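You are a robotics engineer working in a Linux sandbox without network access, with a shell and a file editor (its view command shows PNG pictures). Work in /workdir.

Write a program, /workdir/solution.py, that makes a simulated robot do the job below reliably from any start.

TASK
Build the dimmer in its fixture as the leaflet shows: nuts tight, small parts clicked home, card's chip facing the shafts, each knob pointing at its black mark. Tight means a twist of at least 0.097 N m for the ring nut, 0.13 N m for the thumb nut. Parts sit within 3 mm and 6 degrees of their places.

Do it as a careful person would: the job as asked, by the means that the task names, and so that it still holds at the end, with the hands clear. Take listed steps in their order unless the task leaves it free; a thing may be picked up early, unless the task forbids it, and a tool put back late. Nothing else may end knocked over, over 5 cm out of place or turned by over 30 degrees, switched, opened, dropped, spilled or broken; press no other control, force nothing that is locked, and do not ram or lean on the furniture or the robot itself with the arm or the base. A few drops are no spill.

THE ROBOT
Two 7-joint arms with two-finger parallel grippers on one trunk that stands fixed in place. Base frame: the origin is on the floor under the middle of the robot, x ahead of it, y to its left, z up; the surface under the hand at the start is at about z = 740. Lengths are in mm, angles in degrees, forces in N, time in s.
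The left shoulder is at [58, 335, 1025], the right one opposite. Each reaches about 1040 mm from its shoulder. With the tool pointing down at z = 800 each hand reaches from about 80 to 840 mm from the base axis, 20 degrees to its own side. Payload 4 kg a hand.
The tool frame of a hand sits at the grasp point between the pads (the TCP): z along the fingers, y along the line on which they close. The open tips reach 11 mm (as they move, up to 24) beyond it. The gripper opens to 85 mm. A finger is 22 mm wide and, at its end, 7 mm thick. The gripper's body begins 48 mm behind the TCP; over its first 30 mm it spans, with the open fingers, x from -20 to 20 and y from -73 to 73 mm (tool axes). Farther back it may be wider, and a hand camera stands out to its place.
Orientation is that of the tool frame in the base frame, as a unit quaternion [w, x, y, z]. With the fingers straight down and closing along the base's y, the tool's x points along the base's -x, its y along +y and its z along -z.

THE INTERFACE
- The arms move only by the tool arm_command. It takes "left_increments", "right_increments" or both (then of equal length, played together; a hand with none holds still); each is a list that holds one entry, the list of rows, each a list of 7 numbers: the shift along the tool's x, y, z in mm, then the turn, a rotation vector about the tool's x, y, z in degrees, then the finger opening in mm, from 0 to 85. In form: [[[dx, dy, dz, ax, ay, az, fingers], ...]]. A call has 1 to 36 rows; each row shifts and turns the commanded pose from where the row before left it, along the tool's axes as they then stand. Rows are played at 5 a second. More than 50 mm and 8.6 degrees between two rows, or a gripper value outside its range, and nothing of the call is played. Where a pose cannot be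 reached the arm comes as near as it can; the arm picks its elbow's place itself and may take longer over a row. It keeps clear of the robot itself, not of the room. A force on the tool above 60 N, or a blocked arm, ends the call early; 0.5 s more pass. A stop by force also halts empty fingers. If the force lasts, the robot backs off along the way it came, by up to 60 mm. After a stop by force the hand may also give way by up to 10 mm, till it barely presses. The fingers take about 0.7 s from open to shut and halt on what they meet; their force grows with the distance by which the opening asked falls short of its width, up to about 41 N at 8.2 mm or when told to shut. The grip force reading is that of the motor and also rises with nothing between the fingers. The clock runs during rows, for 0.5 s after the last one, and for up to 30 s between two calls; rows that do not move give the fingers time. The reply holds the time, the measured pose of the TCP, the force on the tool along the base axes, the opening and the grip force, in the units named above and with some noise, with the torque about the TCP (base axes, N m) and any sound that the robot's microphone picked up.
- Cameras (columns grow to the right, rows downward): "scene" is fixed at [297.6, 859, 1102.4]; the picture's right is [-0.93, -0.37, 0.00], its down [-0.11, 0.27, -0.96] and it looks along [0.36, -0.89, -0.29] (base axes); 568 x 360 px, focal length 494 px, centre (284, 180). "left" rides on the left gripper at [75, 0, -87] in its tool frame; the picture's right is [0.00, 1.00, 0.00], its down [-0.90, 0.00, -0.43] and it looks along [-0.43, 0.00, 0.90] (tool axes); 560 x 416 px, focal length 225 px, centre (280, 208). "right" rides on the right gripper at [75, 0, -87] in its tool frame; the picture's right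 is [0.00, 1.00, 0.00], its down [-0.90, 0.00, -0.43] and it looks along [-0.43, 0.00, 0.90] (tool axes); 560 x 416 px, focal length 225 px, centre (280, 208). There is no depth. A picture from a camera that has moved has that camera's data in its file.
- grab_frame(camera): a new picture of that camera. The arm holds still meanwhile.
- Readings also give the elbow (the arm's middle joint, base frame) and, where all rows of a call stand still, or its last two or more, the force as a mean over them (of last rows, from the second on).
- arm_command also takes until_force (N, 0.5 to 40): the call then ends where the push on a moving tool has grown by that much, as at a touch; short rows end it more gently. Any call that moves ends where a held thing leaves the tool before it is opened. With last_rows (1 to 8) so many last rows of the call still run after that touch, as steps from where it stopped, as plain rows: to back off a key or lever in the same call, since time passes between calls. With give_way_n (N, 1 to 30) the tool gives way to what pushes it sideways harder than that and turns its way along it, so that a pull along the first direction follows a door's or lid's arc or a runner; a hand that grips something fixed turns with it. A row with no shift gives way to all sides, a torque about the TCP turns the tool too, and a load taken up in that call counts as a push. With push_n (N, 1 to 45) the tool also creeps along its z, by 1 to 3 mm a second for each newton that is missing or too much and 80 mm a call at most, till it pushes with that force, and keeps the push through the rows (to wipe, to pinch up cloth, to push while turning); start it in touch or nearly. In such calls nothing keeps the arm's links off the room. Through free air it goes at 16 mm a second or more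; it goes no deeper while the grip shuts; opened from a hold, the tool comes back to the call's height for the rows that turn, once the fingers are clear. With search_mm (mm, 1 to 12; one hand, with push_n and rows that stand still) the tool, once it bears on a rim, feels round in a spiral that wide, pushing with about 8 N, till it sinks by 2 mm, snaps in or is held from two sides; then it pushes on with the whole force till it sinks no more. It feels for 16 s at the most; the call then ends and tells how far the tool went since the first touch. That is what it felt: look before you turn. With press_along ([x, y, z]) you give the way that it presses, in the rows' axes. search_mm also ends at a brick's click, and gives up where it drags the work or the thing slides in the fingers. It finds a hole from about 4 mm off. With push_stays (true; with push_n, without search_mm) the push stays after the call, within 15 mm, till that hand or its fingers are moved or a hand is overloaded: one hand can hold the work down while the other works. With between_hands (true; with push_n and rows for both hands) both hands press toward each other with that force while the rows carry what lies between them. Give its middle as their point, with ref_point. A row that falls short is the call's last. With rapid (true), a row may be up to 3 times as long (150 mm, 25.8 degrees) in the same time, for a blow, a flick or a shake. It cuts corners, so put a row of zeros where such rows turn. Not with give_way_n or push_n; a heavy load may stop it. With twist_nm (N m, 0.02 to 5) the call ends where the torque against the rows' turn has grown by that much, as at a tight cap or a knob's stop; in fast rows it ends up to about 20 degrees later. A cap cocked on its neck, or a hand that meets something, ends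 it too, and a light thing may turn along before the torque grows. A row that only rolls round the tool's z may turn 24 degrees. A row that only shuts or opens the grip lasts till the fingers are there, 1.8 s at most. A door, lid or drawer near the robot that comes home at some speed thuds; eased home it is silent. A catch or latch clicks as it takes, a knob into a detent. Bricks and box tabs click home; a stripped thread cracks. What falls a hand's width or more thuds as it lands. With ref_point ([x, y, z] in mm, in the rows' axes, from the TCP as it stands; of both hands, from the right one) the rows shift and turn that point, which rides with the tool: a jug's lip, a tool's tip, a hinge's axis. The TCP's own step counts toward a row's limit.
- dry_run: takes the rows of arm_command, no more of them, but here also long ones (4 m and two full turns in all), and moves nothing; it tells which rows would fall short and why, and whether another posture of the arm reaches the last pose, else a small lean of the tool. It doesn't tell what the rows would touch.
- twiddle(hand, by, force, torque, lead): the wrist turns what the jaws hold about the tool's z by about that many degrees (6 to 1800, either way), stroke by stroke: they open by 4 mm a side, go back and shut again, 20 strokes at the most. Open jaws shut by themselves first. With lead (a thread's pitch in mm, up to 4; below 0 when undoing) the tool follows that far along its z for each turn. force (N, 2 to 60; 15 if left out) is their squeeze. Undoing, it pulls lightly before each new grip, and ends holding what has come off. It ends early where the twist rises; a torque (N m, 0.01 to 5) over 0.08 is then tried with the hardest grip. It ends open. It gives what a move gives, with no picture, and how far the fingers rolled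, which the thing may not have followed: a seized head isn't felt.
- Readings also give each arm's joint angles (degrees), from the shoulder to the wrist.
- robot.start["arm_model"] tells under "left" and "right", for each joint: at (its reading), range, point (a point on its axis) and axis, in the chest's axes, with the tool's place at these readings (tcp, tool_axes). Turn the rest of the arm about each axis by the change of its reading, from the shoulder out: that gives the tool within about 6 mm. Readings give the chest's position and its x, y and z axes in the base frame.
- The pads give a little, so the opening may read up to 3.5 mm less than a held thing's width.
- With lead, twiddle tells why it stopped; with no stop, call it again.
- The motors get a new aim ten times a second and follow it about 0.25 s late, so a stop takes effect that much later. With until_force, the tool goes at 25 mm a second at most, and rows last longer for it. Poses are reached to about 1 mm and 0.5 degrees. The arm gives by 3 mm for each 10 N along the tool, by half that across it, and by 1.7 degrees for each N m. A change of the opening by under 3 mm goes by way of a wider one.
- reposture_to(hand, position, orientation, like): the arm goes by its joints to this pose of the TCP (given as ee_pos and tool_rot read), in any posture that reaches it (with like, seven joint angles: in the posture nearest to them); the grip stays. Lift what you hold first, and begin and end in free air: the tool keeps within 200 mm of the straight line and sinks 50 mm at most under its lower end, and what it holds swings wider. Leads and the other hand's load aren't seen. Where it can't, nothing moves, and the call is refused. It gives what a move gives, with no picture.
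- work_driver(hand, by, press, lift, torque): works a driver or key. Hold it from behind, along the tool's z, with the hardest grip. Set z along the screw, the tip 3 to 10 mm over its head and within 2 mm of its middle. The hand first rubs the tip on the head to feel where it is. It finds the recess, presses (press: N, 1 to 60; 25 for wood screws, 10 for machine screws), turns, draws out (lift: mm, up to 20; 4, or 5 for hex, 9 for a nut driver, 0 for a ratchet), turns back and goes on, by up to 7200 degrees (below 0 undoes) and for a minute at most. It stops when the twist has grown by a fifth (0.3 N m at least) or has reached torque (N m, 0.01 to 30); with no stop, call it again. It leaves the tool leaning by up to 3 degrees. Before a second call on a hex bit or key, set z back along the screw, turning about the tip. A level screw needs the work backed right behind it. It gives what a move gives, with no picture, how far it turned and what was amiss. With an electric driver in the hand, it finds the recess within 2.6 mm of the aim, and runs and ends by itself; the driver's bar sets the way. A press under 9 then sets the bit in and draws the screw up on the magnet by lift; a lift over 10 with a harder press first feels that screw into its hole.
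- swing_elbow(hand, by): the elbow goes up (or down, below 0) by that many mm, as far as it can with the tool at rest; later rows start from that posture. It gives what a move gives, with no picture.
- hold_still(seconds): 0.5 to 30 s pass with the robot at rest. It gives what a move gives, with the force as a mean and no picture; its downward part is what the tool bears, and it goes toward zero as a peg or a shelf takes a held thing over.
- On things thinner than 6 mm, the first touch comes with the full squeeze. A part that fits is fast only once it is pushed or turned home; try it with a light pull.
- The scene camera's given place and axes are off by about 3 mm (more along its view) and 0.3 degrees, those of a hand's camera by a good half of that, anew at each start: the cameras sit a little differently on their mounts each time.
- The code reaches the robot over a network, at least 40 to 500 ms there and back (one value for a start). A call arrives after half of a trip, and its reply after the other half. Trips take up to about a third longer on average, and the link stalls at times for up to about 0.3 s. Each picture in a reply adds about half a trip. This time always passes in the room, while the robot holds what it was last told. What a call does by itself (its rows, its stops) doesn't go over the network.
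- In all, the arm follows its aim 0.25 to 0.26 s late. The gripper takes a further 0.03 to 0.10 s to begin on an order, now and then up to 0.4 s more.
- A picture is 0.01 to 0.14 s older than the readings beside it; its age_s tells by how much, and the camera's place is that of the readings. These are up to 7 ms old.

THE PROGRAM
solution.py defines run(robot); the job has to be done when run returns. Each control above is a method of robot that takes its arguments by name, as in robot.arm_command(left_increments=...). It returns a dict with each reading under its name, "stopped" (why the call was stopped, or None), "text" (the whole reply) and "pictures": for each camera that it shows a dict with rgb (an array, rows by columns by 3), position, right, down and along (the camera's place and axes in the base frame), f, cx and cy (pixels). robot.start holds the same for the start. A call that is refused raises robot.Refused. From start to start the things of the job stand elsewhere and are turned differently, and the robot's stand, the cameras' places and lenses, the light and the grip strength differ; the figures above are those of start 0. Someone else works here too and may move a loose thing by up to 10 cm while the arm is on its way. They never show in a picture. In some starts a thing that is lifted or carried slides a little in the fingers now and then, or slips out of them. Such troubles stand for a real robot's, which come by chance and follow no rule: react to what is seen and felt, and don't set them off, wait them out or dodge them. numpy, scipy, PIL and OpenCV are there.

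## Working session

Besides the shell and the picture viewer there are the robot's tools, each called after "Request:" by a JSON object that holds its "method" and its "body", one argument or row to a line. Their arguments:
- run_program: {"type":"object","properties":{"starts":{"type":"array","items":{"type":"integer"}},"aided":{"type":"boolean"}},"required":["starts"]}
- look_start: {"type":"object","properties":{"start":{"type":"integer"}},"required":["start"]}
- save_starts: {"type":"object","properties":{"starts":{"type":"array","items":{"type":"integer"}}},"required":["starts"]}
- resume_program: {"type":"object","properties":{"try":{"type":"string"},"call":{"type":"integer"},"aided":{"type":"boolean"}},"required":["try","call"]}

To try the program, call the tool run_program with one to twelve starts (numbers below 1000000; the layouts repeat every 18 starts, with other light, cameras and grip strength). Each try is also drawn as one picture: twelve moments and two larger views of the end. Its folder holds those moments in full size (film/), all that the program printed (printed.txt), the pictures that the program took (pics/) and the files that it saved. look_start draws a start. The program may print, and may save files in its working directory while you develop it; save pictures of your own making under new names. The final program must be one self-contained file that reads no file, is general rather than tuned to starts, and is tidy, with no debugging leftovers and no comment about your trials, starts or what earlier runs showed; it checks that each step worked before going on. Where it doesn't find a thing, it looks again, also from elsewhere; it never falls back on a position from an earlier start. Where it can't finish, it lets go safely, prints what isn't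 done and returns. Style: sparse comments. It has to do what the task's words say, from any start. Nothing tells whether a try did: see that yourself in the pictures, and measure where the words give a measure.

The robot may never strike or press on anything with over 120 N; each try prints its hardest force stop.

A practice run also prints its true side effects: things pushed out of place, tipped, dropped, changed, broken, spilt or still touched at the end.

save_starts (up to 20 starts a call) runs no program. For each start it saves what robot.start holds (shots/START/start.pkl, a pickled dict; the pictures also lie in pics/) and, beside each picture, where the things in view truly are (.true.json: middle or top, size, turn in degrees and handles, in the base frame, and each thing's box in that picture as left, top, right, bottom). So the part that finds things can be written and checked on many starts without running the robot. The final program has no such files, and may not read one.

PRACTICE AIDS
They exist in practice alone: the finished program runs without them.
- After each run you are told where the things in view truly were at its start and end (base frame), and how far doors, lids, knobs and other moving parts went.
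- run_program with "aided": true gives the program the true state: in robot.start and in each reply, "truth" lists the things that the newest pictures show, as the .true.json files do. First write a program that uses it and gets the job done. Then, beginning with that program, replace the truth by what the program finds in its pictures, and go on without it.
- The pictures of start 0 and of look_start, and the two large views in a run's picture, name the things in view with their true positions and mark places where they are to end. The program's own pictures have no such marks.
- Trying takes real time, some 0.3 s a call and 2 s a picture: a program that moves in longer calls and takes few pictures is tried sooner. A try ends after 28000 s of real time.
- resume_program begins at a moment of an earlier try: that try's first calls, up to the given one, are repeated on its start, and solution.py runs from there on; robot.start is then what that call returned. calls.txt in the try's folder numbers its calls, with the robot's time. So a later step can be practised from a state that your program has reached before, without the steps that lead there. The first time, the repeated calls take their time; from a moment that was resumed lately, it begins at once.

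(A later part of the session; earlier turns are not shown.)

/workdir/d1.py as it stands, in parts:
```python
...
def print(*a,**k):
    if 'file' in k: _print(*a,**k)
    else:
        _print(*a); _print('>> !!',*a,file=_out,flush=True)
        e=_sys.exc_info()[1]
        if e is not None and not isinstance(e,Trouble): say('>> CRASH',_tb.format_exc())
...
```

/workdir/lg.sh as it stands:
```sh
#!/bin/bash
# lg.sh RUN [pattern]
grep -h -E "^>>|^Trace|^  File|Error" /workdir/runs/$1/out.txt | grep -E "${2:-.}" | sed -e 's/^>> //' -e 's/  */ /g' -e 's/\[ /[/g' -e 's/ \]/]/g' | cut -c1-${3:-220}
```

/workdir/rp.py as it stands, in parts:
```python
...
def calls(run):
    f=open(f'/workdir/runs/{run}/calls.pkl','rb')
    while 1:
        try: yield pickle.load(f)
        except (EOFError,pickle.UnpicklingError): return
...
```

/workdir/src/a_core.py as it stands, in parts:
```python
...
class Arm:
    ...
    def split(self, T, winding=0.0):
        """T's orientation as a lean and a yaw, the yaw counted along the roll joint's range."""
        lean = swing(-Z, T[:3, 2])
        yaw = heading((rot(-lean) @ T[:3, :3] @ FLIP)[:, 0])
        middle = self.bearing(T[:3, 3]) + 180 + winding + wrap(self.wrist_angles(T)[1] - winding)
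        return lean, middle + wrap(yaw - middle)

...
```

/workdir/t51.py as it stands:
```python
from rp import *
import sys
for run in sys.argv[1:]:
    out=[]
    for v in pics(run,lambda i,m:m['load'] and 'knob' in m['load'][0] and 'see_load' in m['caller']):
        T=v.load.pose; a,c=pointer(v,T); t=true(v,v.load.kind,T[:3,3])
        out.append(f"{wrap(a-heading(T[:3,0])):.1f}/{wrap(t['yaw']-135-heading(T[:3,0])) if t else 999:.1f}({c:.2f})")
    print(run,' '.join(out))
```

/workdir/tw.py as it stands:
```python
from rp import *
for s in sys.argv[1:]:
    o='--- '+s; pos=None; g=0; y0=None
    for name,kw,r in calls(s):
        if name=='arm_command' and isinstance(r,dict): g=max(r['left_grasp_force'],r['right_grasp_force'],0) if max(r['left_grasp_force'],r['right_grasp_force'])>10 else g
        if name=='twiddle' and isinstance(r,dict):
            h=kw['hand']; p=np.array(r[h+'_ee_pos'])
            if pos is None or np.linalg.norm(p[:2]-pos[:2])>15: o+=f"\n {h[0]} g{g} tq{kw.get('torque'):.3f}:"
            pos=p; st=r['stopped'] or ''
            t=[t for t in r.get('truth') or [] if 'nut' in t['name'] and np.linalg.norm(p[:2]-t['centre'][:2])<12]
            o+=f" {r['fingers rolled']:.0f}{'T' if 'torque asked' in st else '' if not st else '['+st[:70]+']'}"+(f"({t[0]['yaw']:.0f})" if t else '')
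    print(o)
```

View /workdir/v/a.png

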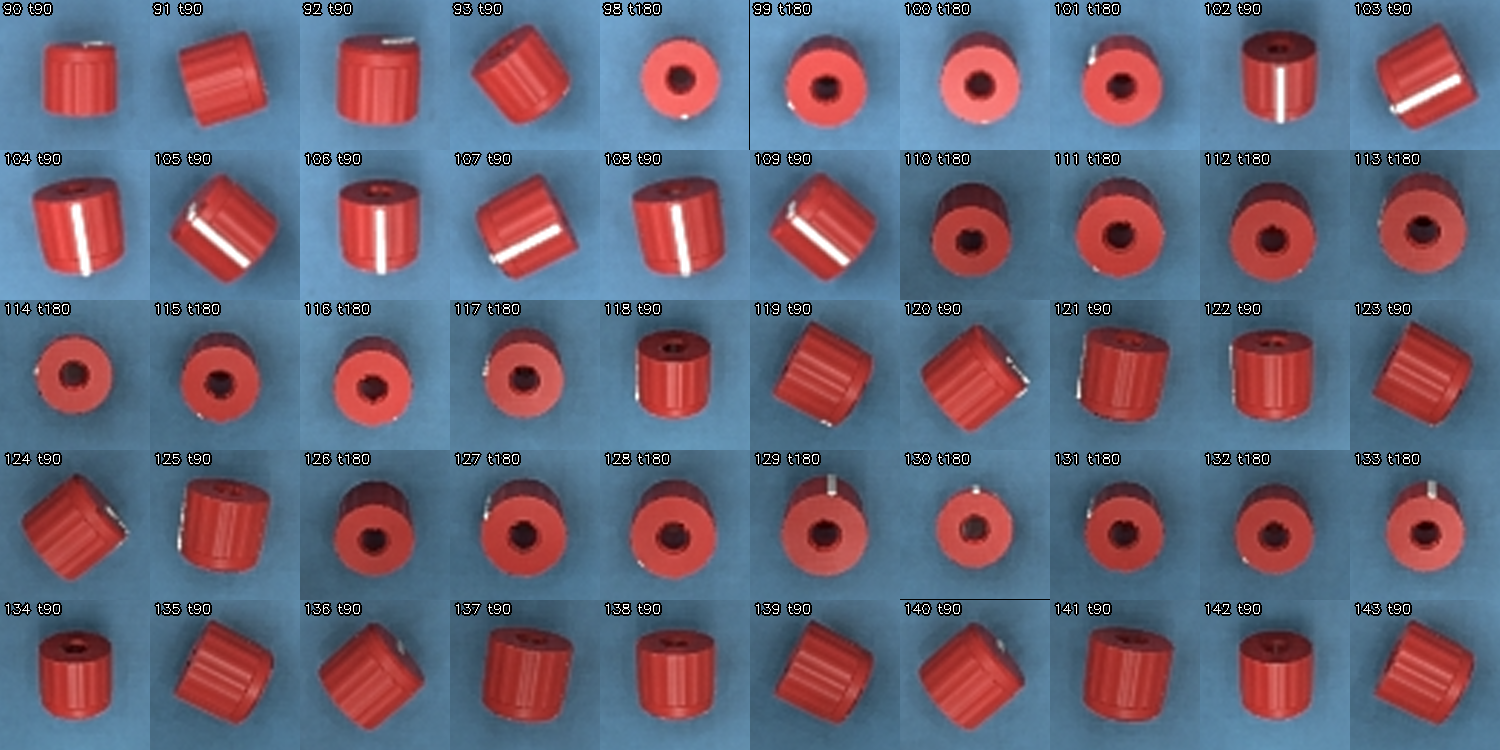

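```bash
cd /workdir && python t51.py 021_start{4,5,7,11,12,14,16}; ./lg.sh 021_start11 'yellow knob|inhand' 150 | tail -14 | head -9; python tw.py 021_start{4,16,5,11,12,14}; ./lg.sh 021_start13 '====|TIP|!!|HANDOVER|HOME|CRASH' 90 | tr '\n' '|' | sed -e 's/t= [0-9.]* call [0-9]* [0-9:]* cpu=[0-9]*//g' -e 's/TIP plan[^|]*/TIP/g' -e 's/HANDOVER[^|]*/HO/g'
```

```text
021_start4 1.4/0.7(0.67) -2.8/-2.0(0.59) -0.7/-0.7(0.46) 0.7/0.1(0.63)
021_start5 0.3/0.1(0.58) 0.6/0.1(0.52) 1.5/0.7(0.60) -0.5/0.2(0.60)
021_start7 -4.9/-4.7(0.50) -2.1/0.2(0.62) 11.0/11.0(0.54) 2.2/0.2(0.50) -40.5/-40.8(0.50) 0.1/0.1(0.60) 1.3/0.1(0.59)
021_start11 0.4/-0.4(0.73) -12.4/-12.1(0.70) 2.2/-0.1(0.59) 0.2/1.1(0.70) 2.3/0.2(0.60)
021_start12 -0.5/-0.0(0.60) 1.5/1.1(0.56) 0.1/0.1(0.65) 0.3/-0.4(0.75)
021_start14 1.2/1.0(0.61) -0.3/-0.3(0.42) 0.7/0.1(0.50) -0.7/-0.2(0.51)
021_start16 -1.5/-1.8(0.72) 1.4/0.4(0.49) -0.8/-0.9(0.56) 0.3/0.2(0.39)
hover left yellow knob 0.8s [0.39 0.17 -0. 0.44] s=0.86 fall=0 TRUE d=[0.1 -0.1 0.4] yaw=-0 tilt=0
grasp left yellow knob [741.94 293.06 739.64] w=20.8 g=41.0 yaw=251 stretch=685
!! yellow knob: the yellow knob points another way than it did
put_down left yellow knob [569.98 40.13 739.64 0. 0. 0.]
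==== yellow knob t= 2059.9 call 467 05:16:39 cpu=75
survey yellow knob 4s [('tray', 690, -229, 85), ('yellow knob', 569, 41, 96), ('green knob', 752, 242, 89), ('blue knob', 625, 283, 85)]
plan ('yellow knob', 569, 41, 96) cost=0.7 left w=20.4 lean=0
fallen yellow knob 9s ["('yellow knob', 568, 41, 94) TRUE d=[-0. -0.7 0.4] yaw=-0 tilt=0"]
hover left yellow knob 10.2s [-0.44 0.43 0. 0.88] s=0.95 fall=0 TRUE d=[-0. -0.7 0.4] yaw=-0 tilt=0
--- 021_start4
 l g25.3 tq0.163: 900(73) 900(-109) 366T(-124) 2T(-124)
 r g25.5 tq0.163: 900 900 391T 2T
 l g25.6 tq0.121: 900(-163) 900(17) 356T(9) 60(7) 2T(6)
 l g25.6 tq0.121: 900(105) 900(-75) 356T(-85) 2T(-86)
 r g26.2 tq0.121: 900(-79) 900(102) 382T(92) 22T(90)
 r g25.5 tq0.121: 900(-142) 900(41) 366T(25) 2T(24)
--- 021_start16
 l g24.2 tq0.163: 900(-140) 900(34) 350T(21) 60(19) 11T(18)
 r g23.8 tq0.163: 900 900 386T 2T
 l g23.9 tq0.121: 900(179) 900(-2) 350T(-13) 2T(-13)
 l g23.6 tq0.121: 900(-127) 900(54) 366T(38) 17T(37)
 l g23.6 tq0.121: 900(-7) 900(172) 340T(166) 2T(165)
 l g24.0 tq0.121: 900(-132) 900(49) 356T(36) 2T(35)
--- 021_start5
 l g37.8 tq0.195: 900(75) 900(-109) 366T(-127) 1T(-129)
 r g38.5 tq0.195: 900(125) 900(-55) 366T(-82) 2T(-84)
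 l g37.9 tq0.146: 900(-135) 900(44) 356T(27) 2T(26)
 l g38.1 tq0.146: 900(22) 900(-157) 356T(-171) 2T(-176)
 r g37.9 tq0.146: 900(-26) 900(152) 356T(138) 2T(138)
 r g38.2 tq0.146: 900(100) 900(-81) 366T(-95) 2T(-100)
--- 021_start11
 l g40.7 tq0.195: 900 900 366T 2T
 r g40.5 tq0.195: 900 900 357T 17T
 l g40.4 tq0.146: 900(61) 900(-116) 366T(-135) 2T(-141)
 l g40.6 tq0.146: 900(-158) 900(21) 366T(8) 1T(4)
 l g40.7 tq0.146: 900(-117) 900(64) 356T(48) 2T(52)
 l g40.6 tq0.146: 900(-75) 900(105) 372T(92) 2T(88)
--- 021_start12
 l g40.6 tq0.195: 900(40) 900(-139) 385T(-168) 2T(-172)
 l g41.0 tq0.195: 900(-19) 900(162) 366T(135) 2T(133)
 l g40.6 tq0.146: 900(-80) 900(99) 360T(83) 2T(82)
 l g40.4 tq0.146: 900(123) 900(-57) 351T(-73) 2T(-74)
 l g40.8 tq0.146: 900(104) 900(-76) 376T(-89) 2T(-94)
 l g40.8 tq0.146: 900(31) 900(-151) 376T(-177) 1T(-178)
--- 021_start14
 l g24.9 tq0.163: 900 900 376T 2T
 l g25.1 tq0.163: 900(103) 900(-74) 381T(-101) 2T(-104)
 l g26.5 tq0.121: 900(133) 900(-49) 376T(-91) 2T(-92)
 l g26.3 tq0.121: 900(75) 900(-108) 350T(-116) 2T(-117)
 l g25.0 tq0.121: 900(10) 900(-173) 340T(180) 2T(178)
 l g25.9 tq0.121: 900(85) 900(-93) 366T(-112) 22T(-114)
==== board |==== relay |==== card |==== fuse |==== cover |==== left thumb nut |!! left thumb nut the thumb nut slipped in the fingers or out of them|==== left thumb nut |==== ring nut of the blue channel |!! ring nut of the blue channel the ring nut slipped in the fingers or out of them|==== ring nut of the blue channel |!! ring nut of the blue channel the ring nut of the blue channel slid over its thread: it |!! ring nut of the blue channel the ring nut slipped in the fingers or out of them|==== ring nut of the blue channel |!! ring nut of the blue channel the fingers closed to 0.0 mm on the ring nut|==== ring nut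 of the blue channel |==== red lens |!! red lens the red lens slipped in the fingers or out of them|==== red lens |HO|==== green lens |==== red knob |!! red knob the red knob slipped in the fingers or out of them|==== red knob |==== green knob |
```

```bash
cd /workdir && python - <<'E'
from rp import *
k=0
for name,kw,r in calls('021_start4'):
    if name=='twiddle':
        k+=1
        if k in(3,4,12,13): print(kw,[l for l in r['text'].split('\n') if not any(w in l for w in('_force','_rot','elbow','chest','joint','mean','ee_pos','right_'))],[x for x in r if 'left' not in x and 'right' not in x])
E
```

```text
{'hand': 'left', 'by': 900, 'lead': 0.8, 'torque': 0.1625} ['t: 488.1', 'left_wrist_torque: [-0.02, -0.02, 0.02]', 'left_width: 27.7', 'fingers rolled: 366.0', 'strokes: 4', 'stopped: the twist at the wrist rose to the torque asked for'] ['stopped', 'text', 't', 'chest position', 'chest axes', 'fingers rolled', 'strokes', 'truth', 'pictures']
{'hand': 'left', 'by': 60, 'lead': 0.8, 'torque': 0.1625} ['t: 505.8', 'left_wrist_torque: [-0.02, 0.0, -0.02]', 'left_width: 27.7', 'fingers rolled: 2.0', 'strokes: 2', 'stopped: the twist at the wrist rose to the torque asked for'] ['stopped', 'text', 't', 'chest position', 'chest axes', 'fingers rolled', 'strokes', 'truth', 'pictures']
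{'hand': 'left', 'by': 60, 'lead': 0.9, 'torque': 0.12125} ['t: 992.4', 'left_wrist_torque: [0.01, -0.02, 0.0]', 'left_width: 22.8', 'fingers rolled: 60.0', 'strokes: 1'] ['stopped', 'text', 't', 'chest position', 'chest axes', 'fingers rolled', 'strokes', 'truth', 'pictures']
{'hand': 'left', 'by': 900, 'lead': 0.9, 'torque': 0.1164} ['t: 1006.6', 'left_wrist_torque: [-0.02, -0.03, -0.02]', 'left_width: 22.9', 'fingers rolled: 2.0', 'strokes: 2', 'stopped: the twist at the wrist rose to the torque asked for'] ['stopped', 'text', 't', 'chest position', 'chest axes', 'fingers rolled', 'strokes', 'truth', 'pictures']
```

```bash
cd /workdir && wc -l src/*.py && cat src/a_core.py
```

```text
  274 src/a_core.py
  181 src/b_shapes.py
  227 src/c_vision.py
  249 src/d_plan.py
  275 src/e_find.py
  696 src/f_job.py
   31 src/z_dev.py
 1933 total
"""Builds the four-channel dimmer in its fixture. Lengths in mm, angles in degrees, forces in N."""
import dataclasses
import functools
import itertools

import cv2
import numpy as np
from scipy.spatial.transform import Rotation

X, Y, Z = np.eye(3)
FLIP = np.diag([-1.0, 1.0, -1.0])


class Trouble(Exception):
    """A step did not work."""


# ---------------------------------------------------------------- geometry

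def rot(v):
    return cv2.Rodrigues(np.radians(np.asarray(v, float)))[0]


def rotvec(R):
    return Rotation.from_matrix(R[:3, :3]).as_rotvec(degrees=True)


def pose(p=(0, 0, 0), R=np.eye(3)):
    T = np.eye(4)
    T[:3, :3], T[:3, 3] = R, p
    return T


def flat(x, y, z, yaw=0.0):
    return pose((x, y, z), rot(Z * yaw))


def inv(T):
    return pose(-T[:3, :3].T @ T[:3, 3], T[:3, :3].T)


def apply(T, P):
    return np.asarray(P, float) @ T[:3, :3].T + T[:3, 3]


def shifted(T, d):
    return pose(T[:3, 3] + d, T[:3, :3])


def apart(A, B):
    return np.linalg.norm(A[:2, 3] - B[:2, 3])


def unit(v):
    return v / (np.sqrt((v * v).sum(-1, keepdims=True)) + 1e-9)


def wrap(a):
    return (a + 180) % 360 - 180


def heading(v):
    return np.degrees(np.arctan2(v[1], v[0]))


def around(angles):
    a = np.radians(angles)
    return np.stack([np.cos(a), np.sin(a), 0 * a], -1)


def lattice(*ticks):
    return np.array(list(itertools.product(*ticks)), float)


def cross(a, b):
    return a[..., [1, 2, 0]] * b[..., [2, 0, 1]] - a[..., [2, 0, 1]] * b[..., [1, 2, 0]]


def between(a, b):
    return np.degrees(np.arccos(np.clip(unit(a) @ unit(b), -1, 1)))


def swing(a, b):
    """The shortest rotation vector that takes direction a to b."""
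    return unit(cross(a, b)) * between(a, b)


def downward(p, yaw=0.0, lean=0.0, toward=0.0):
    """A tool pose with the fingers down, their tips leaning in the direction toward."""
    return pose(p, rot(rot(Z * toward) @ -Y * lean) @ rot(Z * yaw) @ FLIP)


def tip_depth(opening):
    """How far the finger tips reach beyond the TCP."""
    return np.sqrt(57.1 ** 2 - (opening / 2 - 4.9) ** 2) - 32.4


# ---------------------------------------------------------------- arms

UPPER_ARM, FOREARM, HAND = 420.8, 314.4, 309.5
REACH = 729.0
GIVE = 0.8  # mm for each N that the tool presses down with


def cut_short(reply):
    return reply["stopped"] or "out of reach" in reply["text"]


class Arm:
    def __init__(self, robot, name):
        self.robot, self.name = robot, name
        self.side = 1 if name == "left" else -1
        chest = np.array(robot.start["chest position"], float)
        joints = np.array(robot.start["arm_model"][name]["point"], float)
        self.shoulder = chest + [joints[0, 0], joints[0, 1], joints[1, 2]]
        self.fingers, self.fixture, self.load, self.held, self.sounds = 85.0, None, None, 0.0, ""
        self.read(robot.start)
        self.aim, self.cramped = self.now, False
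        self.eye = Eye(robot.start["pictures"][name], self.now)

    def read(self, reply):
        w, x, y, z = reply[self.name + "_tool_rot"]
        self.now = pose(reply[self.name + "_ee_pos"], Rotation.from_quat([x, y, z, w]).as_matrix())
        self.joints = reply[self.name + "_joint angles"]
        self.width = reply[self.name + "_width"]
        self.force = np.array(reply[self.name + "_force"], float)
        self.sounds += str(reply.get("heard") or "")
        self.reply = reply
        return reply

    @property
    def at(self):
        return self.now[:3, 3]

    def bearing(self, p):
        return heading(p - self.shoulder)

    def stretch(self, T):
        return np.linalg.norm(T[:3, 3] - HAND * T[:3, 2] - self.shoulder)

    def wrist_angles(self, T):
        """The wrist's bend, the hand's roll (0 in mid range), and whether the wrist has to flip over to get there."""
        span = T[:3, 3] - HAND * T[:3, 2] - self.shoulder
        d, along = np.linalg.norm(span), unit(span)
        a = min((UPPER_ARM ** 2 - FOREARM ** 2 + d * d) / (2 * d), UPPER_ARM)
        up = rot(along * -12 * self.side) @ unit(Z - along * along[2])
        forearm = unit(span - a * along - np.sqrt(UPPER_ARM ** 2 - a * a) * up)
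        across = unit(cross(cross(along, up), forearm))
        inward, aside = -across @ T[:3, 2], cross(forearm, across) @ T[:3, 2]
        return between(forearm, T[:3, 2]), heading(T[:3, :3].T @ forearm), inward < 0.25 and abs(aside) < 0.42

    def reaches(self, T, limit=REACH):
        if not 330 < self.stretch(T) <= limit:
            return False
        bend, roll, flipped = self.wrist_angles(T)
        return 18 < bend < 110 and abs(roll) < 163 and not flipped

    def eased(self, T, limit=REACH - 4):
        """T, leaned just enough to be within reach."""
        axis = rot(Z * self.bearing(T[:3, 3])) @ -Y
        for lean in range(60):
            out = pose(T[:3, 3], rot(axis * lean) @ T[:3, :3])
            if self.stretch(out) <= limit:
                break
        return out

    def over(self, p, yaw, opening):
        """The most upright pose that has the finger tips at p."""
        R = self.eased(downward(p + Z * tip_depth(opening), yaw), REACH)[:3, :3]
        return pose(p - R[:, 2] * tip_depth(opening), R)

    def split(self, T, winding=0.0):
        """T's orientation as a lean and a yaw, the yaw counted along the roll joint's range."""
        lean = swing(-Z, T[:3, 2])
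        yaw = heading((rot(-lean) @ T[:3, :3] @ FLIP)[:, 0])
        middle = self.bearing(T[:3, 3]) + 180 + winding + wrap(self.wrist_angles(T)[1] - winding)
        return lean, middle + wrap(yaw - middle)

    def path(self, targets, speed):
        """Poses a row apart along straight lines through the targets, from the commanded pose."""
        path = [self.aim]
        lean1, yaw1 = self.split(self.aim, -self.side * self.joints[6])
        for T in targets:
            lean0, yaw0, (lean1, yaw1) = lean1, yaw1, self.split(T)
            if np.linalg.norm(rotvec(inv(path[-1]) @ T)) < 20 and apart(T, path[-1]) < 35:
                yaw1 = yaw0 + wrap(yaw1 - yaw0)
            turn = np.hypot(np.linalg.norm(lean1 - lean0), yaw1 - yaw0)
            start = path[-1][:3, 3]
            n = int(np.ceil(max(np.linalg.norm(T[:3, 3] - start) / speed, turn / 7.5, 0.1) - 1e-3))
            for s in np.arange(1, n + 1) / n:
                R = rot(lean0 + s * (lean1 - lean0)) @ rot(Z * (yaw0 + s * (yaw1 - yaw0))) @ FLIP
                path.append(pose(start + s * (T[:3, 3] - start), R))
        return path

    def rows(self, targets, fingers=None, speed=45.0, rest=0):
        self.fingers = self.fingers if fingers is None else float(np.clip(fingers, 0, 85))
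        path = self.path(targets, speed)
        steps = [inv(a) @ b for a, b in zip(path, path[1:])]
        return [[*map(float, T[:3, 3]), *map(float, rotvec(T)), self.fingers] for T in steps] + [self.still()] * rest

    def still(self):
        return [0.0] * 6 + [self.fingers]

    def follow(self, rows, reply, pushing=False):
        """Keeps track of the commanded pose, which the tool misses by a little each time."""
        self.read(reply)
        for row in rows:
            self.aim = self.aim @ pose(row[:3], rot(row[3:6]))
        miss = inv(self.aim) @ self.now
        far, turn = self.error(self.aim)
        self.cramped |= f"{self.name} hand out of reach" in reply["text"] and far + turn > 6 or self.joints[5] < -30
        if "on the row's line" in reply["text"] and any(rows[0][:3]):
            way = unit(np.array(rows[0][:3]))
            self.aim = self.aim @ pose(way * (way @ miss[:3, 3]))
        elif cut_short(reply) or "now the measured" in reply["text"]:
            self.aim = self.now
        elif pushing:
            self.aim = shifted(self.now, -Z * GIVE * self.force[2])
        elif np.linalg.norm(self.force) < 3 and not any(rows[-1][:6]):
            share = 0.35 if far < 2 and turn < 1 else 0.8
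            self.aim = self.aim @ pose(share * miss[:3, 3], rot(share * rotvec(miss)))

    def play(self, rows, **options):
        for i in range(0, len(rows), 36):
            reply = self.robot.arm_command(**{self.name + "_increments": [rows[i:i + 36]]}, **options)
            self.follow(rows[i:i + 36], reply, "push_n" in options)
            if cut_short(reply):
                break
        return self.reply

    def go(self, *targets, fingers=None, speed=45.0, rest=0, **options):
        return self.play(self.rows(targets, fingers, speed, rest), **options)

    def error(self, T):
        return np.linalg.norm(T[:3, 3] - self.at), np.linalg.norm(rotvec(inv(self.now) @ T))

    def settle(self, T, within=0.8, tries=3, **options):
        """Goes to T and corrects what the tool misses it by."""
        for _ in range(tries):
            self.go(T, rest=3, **options)
            far, turn = self.error(T)
            if self.reply["stopped"] or (far < within and turn < 0.8):
                break

    def go_home(self):
        """Rises, and takes the posture that the arm had at the start."""
        position, orientation, like = (self.robot.start[f"{self.name}_{key}"]
                                       for key in ("ee_pos", "tool_rot", "joint angles"))
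        self.go(self.eased(shifted(self.aim, Z * (position[2] - self.at[2]))), speed=20, rest=2)
        self.cramped = False
        self.read(self.robot.reposture_to(hand=self.name, position=position, orientation=orientation, like=like))
        self.aim = self.now

    def grip(self, fingers):
        self.fingers = float(fingers)
        return self.play([self.still()] * 2)

    def look(self):
        picture = self.robot.grab_frame(camera=self.name)["pictures"][self.name]
        self.eye.mounts = self.eye.mounts[-14:] + [inv(self.now) @ camera_pose(picture)]
        return View(self.eye, picture, self.width)


def together(moves, rest=0):
    """Plays the rows of both arms at once; moves maps each arm to its rows."""
    n = max(map(len, moves.values())) + rest
    for i in range(0, n, 36):
        piece = {arm: (rows + [arm.still()] * n)[i:min(i + 36, n)] for arm, rows in moves.items()}
        reply = next(iter(moves)).robot.arm_command(**{arm.name + "_increments": [piece[arm]] for arm in moves})
        for arm in moves:
            arm.follow(piece[arm], reply)
        if cut_short(reply):
            break
    return reply
```

```bash
cd /workdir && cat src/b_shapes.py
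```

```text
# ---------------------------------------------------------------- shapes

class Shape:
    """Edges to look for, and the boxes and upright cylinders that hide them or stand in the way."""

    def __init__(self, step=2.0):
        self.step = step
        self.points, self.tangents, self.radii = np.zeros((0, 3)), np.zeros((0, 3)), np.zeros(0)
        self.boxes, self.cylinders = np.zeros((0, 6)), np.zeros((0, 5))

    def edge(self, points, tangents, radius=0.0):
        self.points = np.vstack([self.points, points])
        self.tangents = np.vstack([self.tangents, np.broadcast_to(tangents, points.shape)])
        self.radii = np.append(self.radii, np.broadcast_to(radius, len(points)))
        return self

    def line(self, a, b, radius=0.0):
        a, b = np.array(a, float), np.array(b, float)
        n = int(np.clip(np.linalg.norm(b - a) / self.step - 1, 1, 24))
        return self.edge(np.linspace(a, b, n + 2)[1:-1], unit(b - a), radius)

    def rod(self, a, b, radius):
        return self.line(a, b, radius).line(a, b, -radius)

    def shoulder(self, z, r, rounding):
        out = around(np.arange(24) * 15)
        return self.edge(Z * z + r * out, cross(Z, out), rounding).edge(Z * z + r * out, cross(Z, out), -rounding)

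    def frame(self, x, y, hx, hy, z):
        for s in (-1, 1):
            self.line((x + s * hx, y - hy, z), (x + s * hx, y + hy, z))
            self.line((x - hx, y + s * hy, z), (x + hx, y + s * hy, z))
        return self

    def circle(self, x, y, z, r, span=180):
        n = int(max(8, np.radians(2 * span) * r / self.step))
        out = around(span * ((2 * np.arange(n) + 1) / n - 1))
        return self.edge((x, y, z) + r * out, cross(Z, out))

    def box(self, x, y, hx, hy, z0, z1, edges="top"):
        self.boxes = np.vstack([self.boxes, [x, y, (z0 + z1) / 2, hx, hy, (z1 - z0) / 2]])
        if "top" in edges:
            self.frame(x, y, hx, hy, z1)
        if "foot" in edges:
            self.frame(x, y, hx, hy, z0)
        if "sides" in edges:
            for a, b in itertools.product((-hx, hx), (-hy, hy)):
                self.line((x + a, y + b, z0), (x + a, y + b, z1))
        return self

    def cylinder(self, x, y, r, z0, z1, edges="top sides"):
        self.cylinders = np.vstack([self.cylinders, [x, y, (z0 + z1) / 2, r, (z1 - z0) / 2]])
        if "top" in edges:
            self.circle(x, y, z1, r)
        if "foot" in edges:
            self.circle(x, y, z0, r)
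        if "sides" in edges:
            self.rod((x, y, z0), (x, y, z1), r)
        return self

    def outline(self, eye):
        """The edge points, those of round sides moved out to where the eye sees them."""
        return self.points + unit(cross(self.tangents, self.points - eye)) * self.radii[:, None]

    def hides(self, eye, P, margin=-0.35):
        D = eye - P
        D = np.where(abs(D) < 1e-6, 1e-6, D)[:, None]
        off = self.boxes[:, :3] - P[:, None]
        half = np.maximum(self.boxes[:, 3:] + margin, 0.05)
        a, b = (off - half) / D, (off + half) / D
        hit = (np.maximum(np.minimum(a, b).max(2), 0) < np.minimum(np.maximum(a, b).min(2), 1)).any(1)
        off = self.cylinders[:, :3] - P[:, None]
        r, half = self.cylinders[:, 3] + margin, self.cylinders[:, 4] + margin
        dd, od = (D[..., :2] ** 2).sum(2), (off * D)[..., :2].sum(2)
        chord = np.sqrt(np.maximum(od * od - dd * ((off[..., :2] ** 2).sum(2) - r * r), 0))
        a, b = (off[..., 2] - half) / D[..., 2], (off[..., 2] + half) / D[..., 2]
        enter = np.maximum(np.maximum((od - chord) / dd, np.minimum(a, b)), 0)
        return hit | (enter < np.minimum((od + chord) / dd, np.maximum(a, b))).any(1)

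    def distance(self, P):
        """From each point to the nearest solid; below 0 inside."""
        out = abs(P[:, None] - self.boxes[:, :3]) - self.boxes[:, 3:]
        off = P[:, None] - self.cylinders[:, :3]
        rim = np.stack([np.hypot(off[..., 0], off[..., 1]), abs(off[..., 2])], 2) - self.cylinders[:, 3:]
        return np.hstack([np.linalg.norm(np.maximum(d, 0), axis=2) + np.minimum(d.max(2), 0)
                          for d in (out, rim)]).min(1)

    def solids(self):
        """For each solid, points along its rims and corners."""
        found = []
        for x, y, z, hx, hy, hz in self.boxes:
            rims = Shape(3.0).box(x, y, hx, hy, z - hz, z + hz, "top foot sides")
            found.append(np.vstack([rims.points, (x, y, z) + CORNERS * (hx, hy, hz)]))
        for x, y, z, r, hz in self.cylinders:
            found.append(Shape(3.0).cylinder(x, y, r, z - hz, z + hz, "top foot").points)
        return found

    def skin(self):
        return np.vstack(self.solids)

    def bounds(self):
        return self.skin.min(0), self.skin.max(0)

    def radius(self):
        return np.linalg.norm(self.skin[:, :2], axis=1).max()


CORNERS = lattice((-1, 1), (-1, 1), (-1, 1))


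@functools.lru_cache(maxsize=None)
def gripper(opening):
    """The hand in its tool frame."""
    shape, half, tip = Shape(), opening / 2, tip_depth(opening)
    for s in (-1, 1):
        shape.box(0, s * (half + 3.5), 11, 3.5, tip - 38, tip, "")
        shape.box(0, s * (half + 9.5), 7.5, 3, tip - 46, tip - 7.5, "")
        shape.box(0, s * (half + 7.5), 13.5, 6.5, tip - 60, tip - 40, "")
        shape.box(0, s * (half + 23), 13.5, 9, tip - 60, tip - 45, "")
    shape.box(0, 0, 20, 52 + half / 2, -80, tip - 60, "")
    return shape.box(0, 0, 42, 60, -200, -78, "").box(70, 0, 28, 25, -120, -97, "")


CHANNELS = {"red": 60.0, "yellow": 20.0, "green": -20.0, "blue": -60.0}
SHAFT_X, LENS_X, STUD_Y = -10.0, 18.0, 100.0
PINS = ((17, 78), (-17, 78), (17, -70), (-17, -78))


def fixture_shape():
    shape = Shape(5.0).box(0, 0, 49.5, 144.3, 0, 6).box(0, 0, 37.7, 123.5, 6, 12).box(0, 0, 28.8, 114.6, 12, 14)
    for x, y in itertools.product((-40, 40), (-135, 135)):
        shape.circle(x, y, 7.4, 3)
    for x, y in PINS:
        shape.cylinder(x, y, 3.4, 14, 20).cylinder(x, y, 1.6, 20, 27, "")
    for y in (-STUD_Y, STUD_Y):
        shape.cylinder(0, y, 4.25, 14, 42).cylinder(0, y, 2.0, 42, 57, "")
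    return shape


def board_shape():
    shape = Shape(3.5).box(0, 0, 24, 85, 0, 1.6)
    for x, y in PINS:
        shape.circle(x, y, 1.6, 2)
    for y in CHANNELS.values():
        shape.box(SHAFT_X, y, 8.3, 8.3, 1.6, 13, "").cylinder(SHAFT_X, y, 8.25, 13, 21.8, "top")
        shape.cylinder(SHAFT_X, y, 3.8, 21.8, 35.5, "sides").cylinder(SHAFT_X, y, 3, 35.5, 49)
    shape.box(13, 40, 10.3, 12.5, 1.6, 8.5).box(13, 0, 3.8, 15, 1.6, 8.4).frame(13, 0, 1.5, 12.8, 8.4)
    return shape.box(13, -28, 6, 3, 1.6, 9, "").box(13, -52, 6, 3, 1.6, 9, "")


def cover_shape():
    shape = Shape(4.0).box(0, 0, 29, 113, 0, 30, "top foot sides")
    for y in CHANNELS.values():
        shape.circle(SHAFT_X, y, 30, 4.2).circle(SHAFT_X, y, 30, 11.75, 125).circle(SHAFT_X, y, 30, 13.8, 125)
        shape.circle(LENS_X, y, 30, 3.9).circle(LENS_X, y, 30, 6.6).circle(LENS_X, y, 30, 8.9)
    return shape.circle(0, STUD_Y, 30, 3).circle(0, -STUD_Y, 30, 3)


def tray_shape():
    shape = Shape(3.0).box(0, 0, 45, 90, 0, 4).box(25, 45, 3.8, 15, 4, 11)
    for y in (-67.5, -22.5, 22.5, 67.5):
        shape.cylinder(-25, y, 7.2, 4, 9.5, "top").circle(-25, y, 9.5, 4.1)
    return shape.box(25, -33, 6, 3, 4, 15, "").box(25, -57, 6, 3, 4, 15, "")


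FIXTURE, BOARD, COVER, TRAY = fixture_shape(), board_shape(), cover_shape(), tray_shape()
RELAY = Shape().box(0, 0, 7.5, 9.5, 3, 18, "top foot sides").box(0, 0, 0.1, 0.1, 0, 3, "")
CARD = Shape().box(0, 0, 0.8, 12, 0, 19, "top sides").box(-1.8, 0, 1, 6, 9, 17, "")
FUSE = Shape().box(0, 0, 2.2, 16, -2.2, 2.2, "").rod((0, -16, 0), (0, 16, 0), 3)
THUMB_NUT = Shape().cylinder(0, 0, 8.7, 4, 12, "top foot sides").cylinder(0, 0, 5, 0, 4, "").circle(0, 0, 12, 2.7)
RING_NUT = Shape(1.5).cylinder(0, 0, 7.3, 0, 9, "top foot sides").circle(0, 0, 9, 4.1)
LENS = Shape(1.5).cylinder(0, 0, 3.6, 0, 6, "sides").circle(0, 0, 0, 3.3).cylinder(0, 0, 5.85, 6, 15, "foot sides")
LENS.shoulder(15.4, 3.1, 2.5).cylinder(0, 0, 4.7, 15, 17.8, "")
DOME = Shape().cylinder(0, 0, 5.7, 14.9, 15).cylinder(0, 0, 4.7, 15, 17.8)
KNOB = Shape().cylinder(0, 0, 10.1, 0, 17, "foot sides").cylinder(0, 0, 9.4, 17, 18, "top")
```

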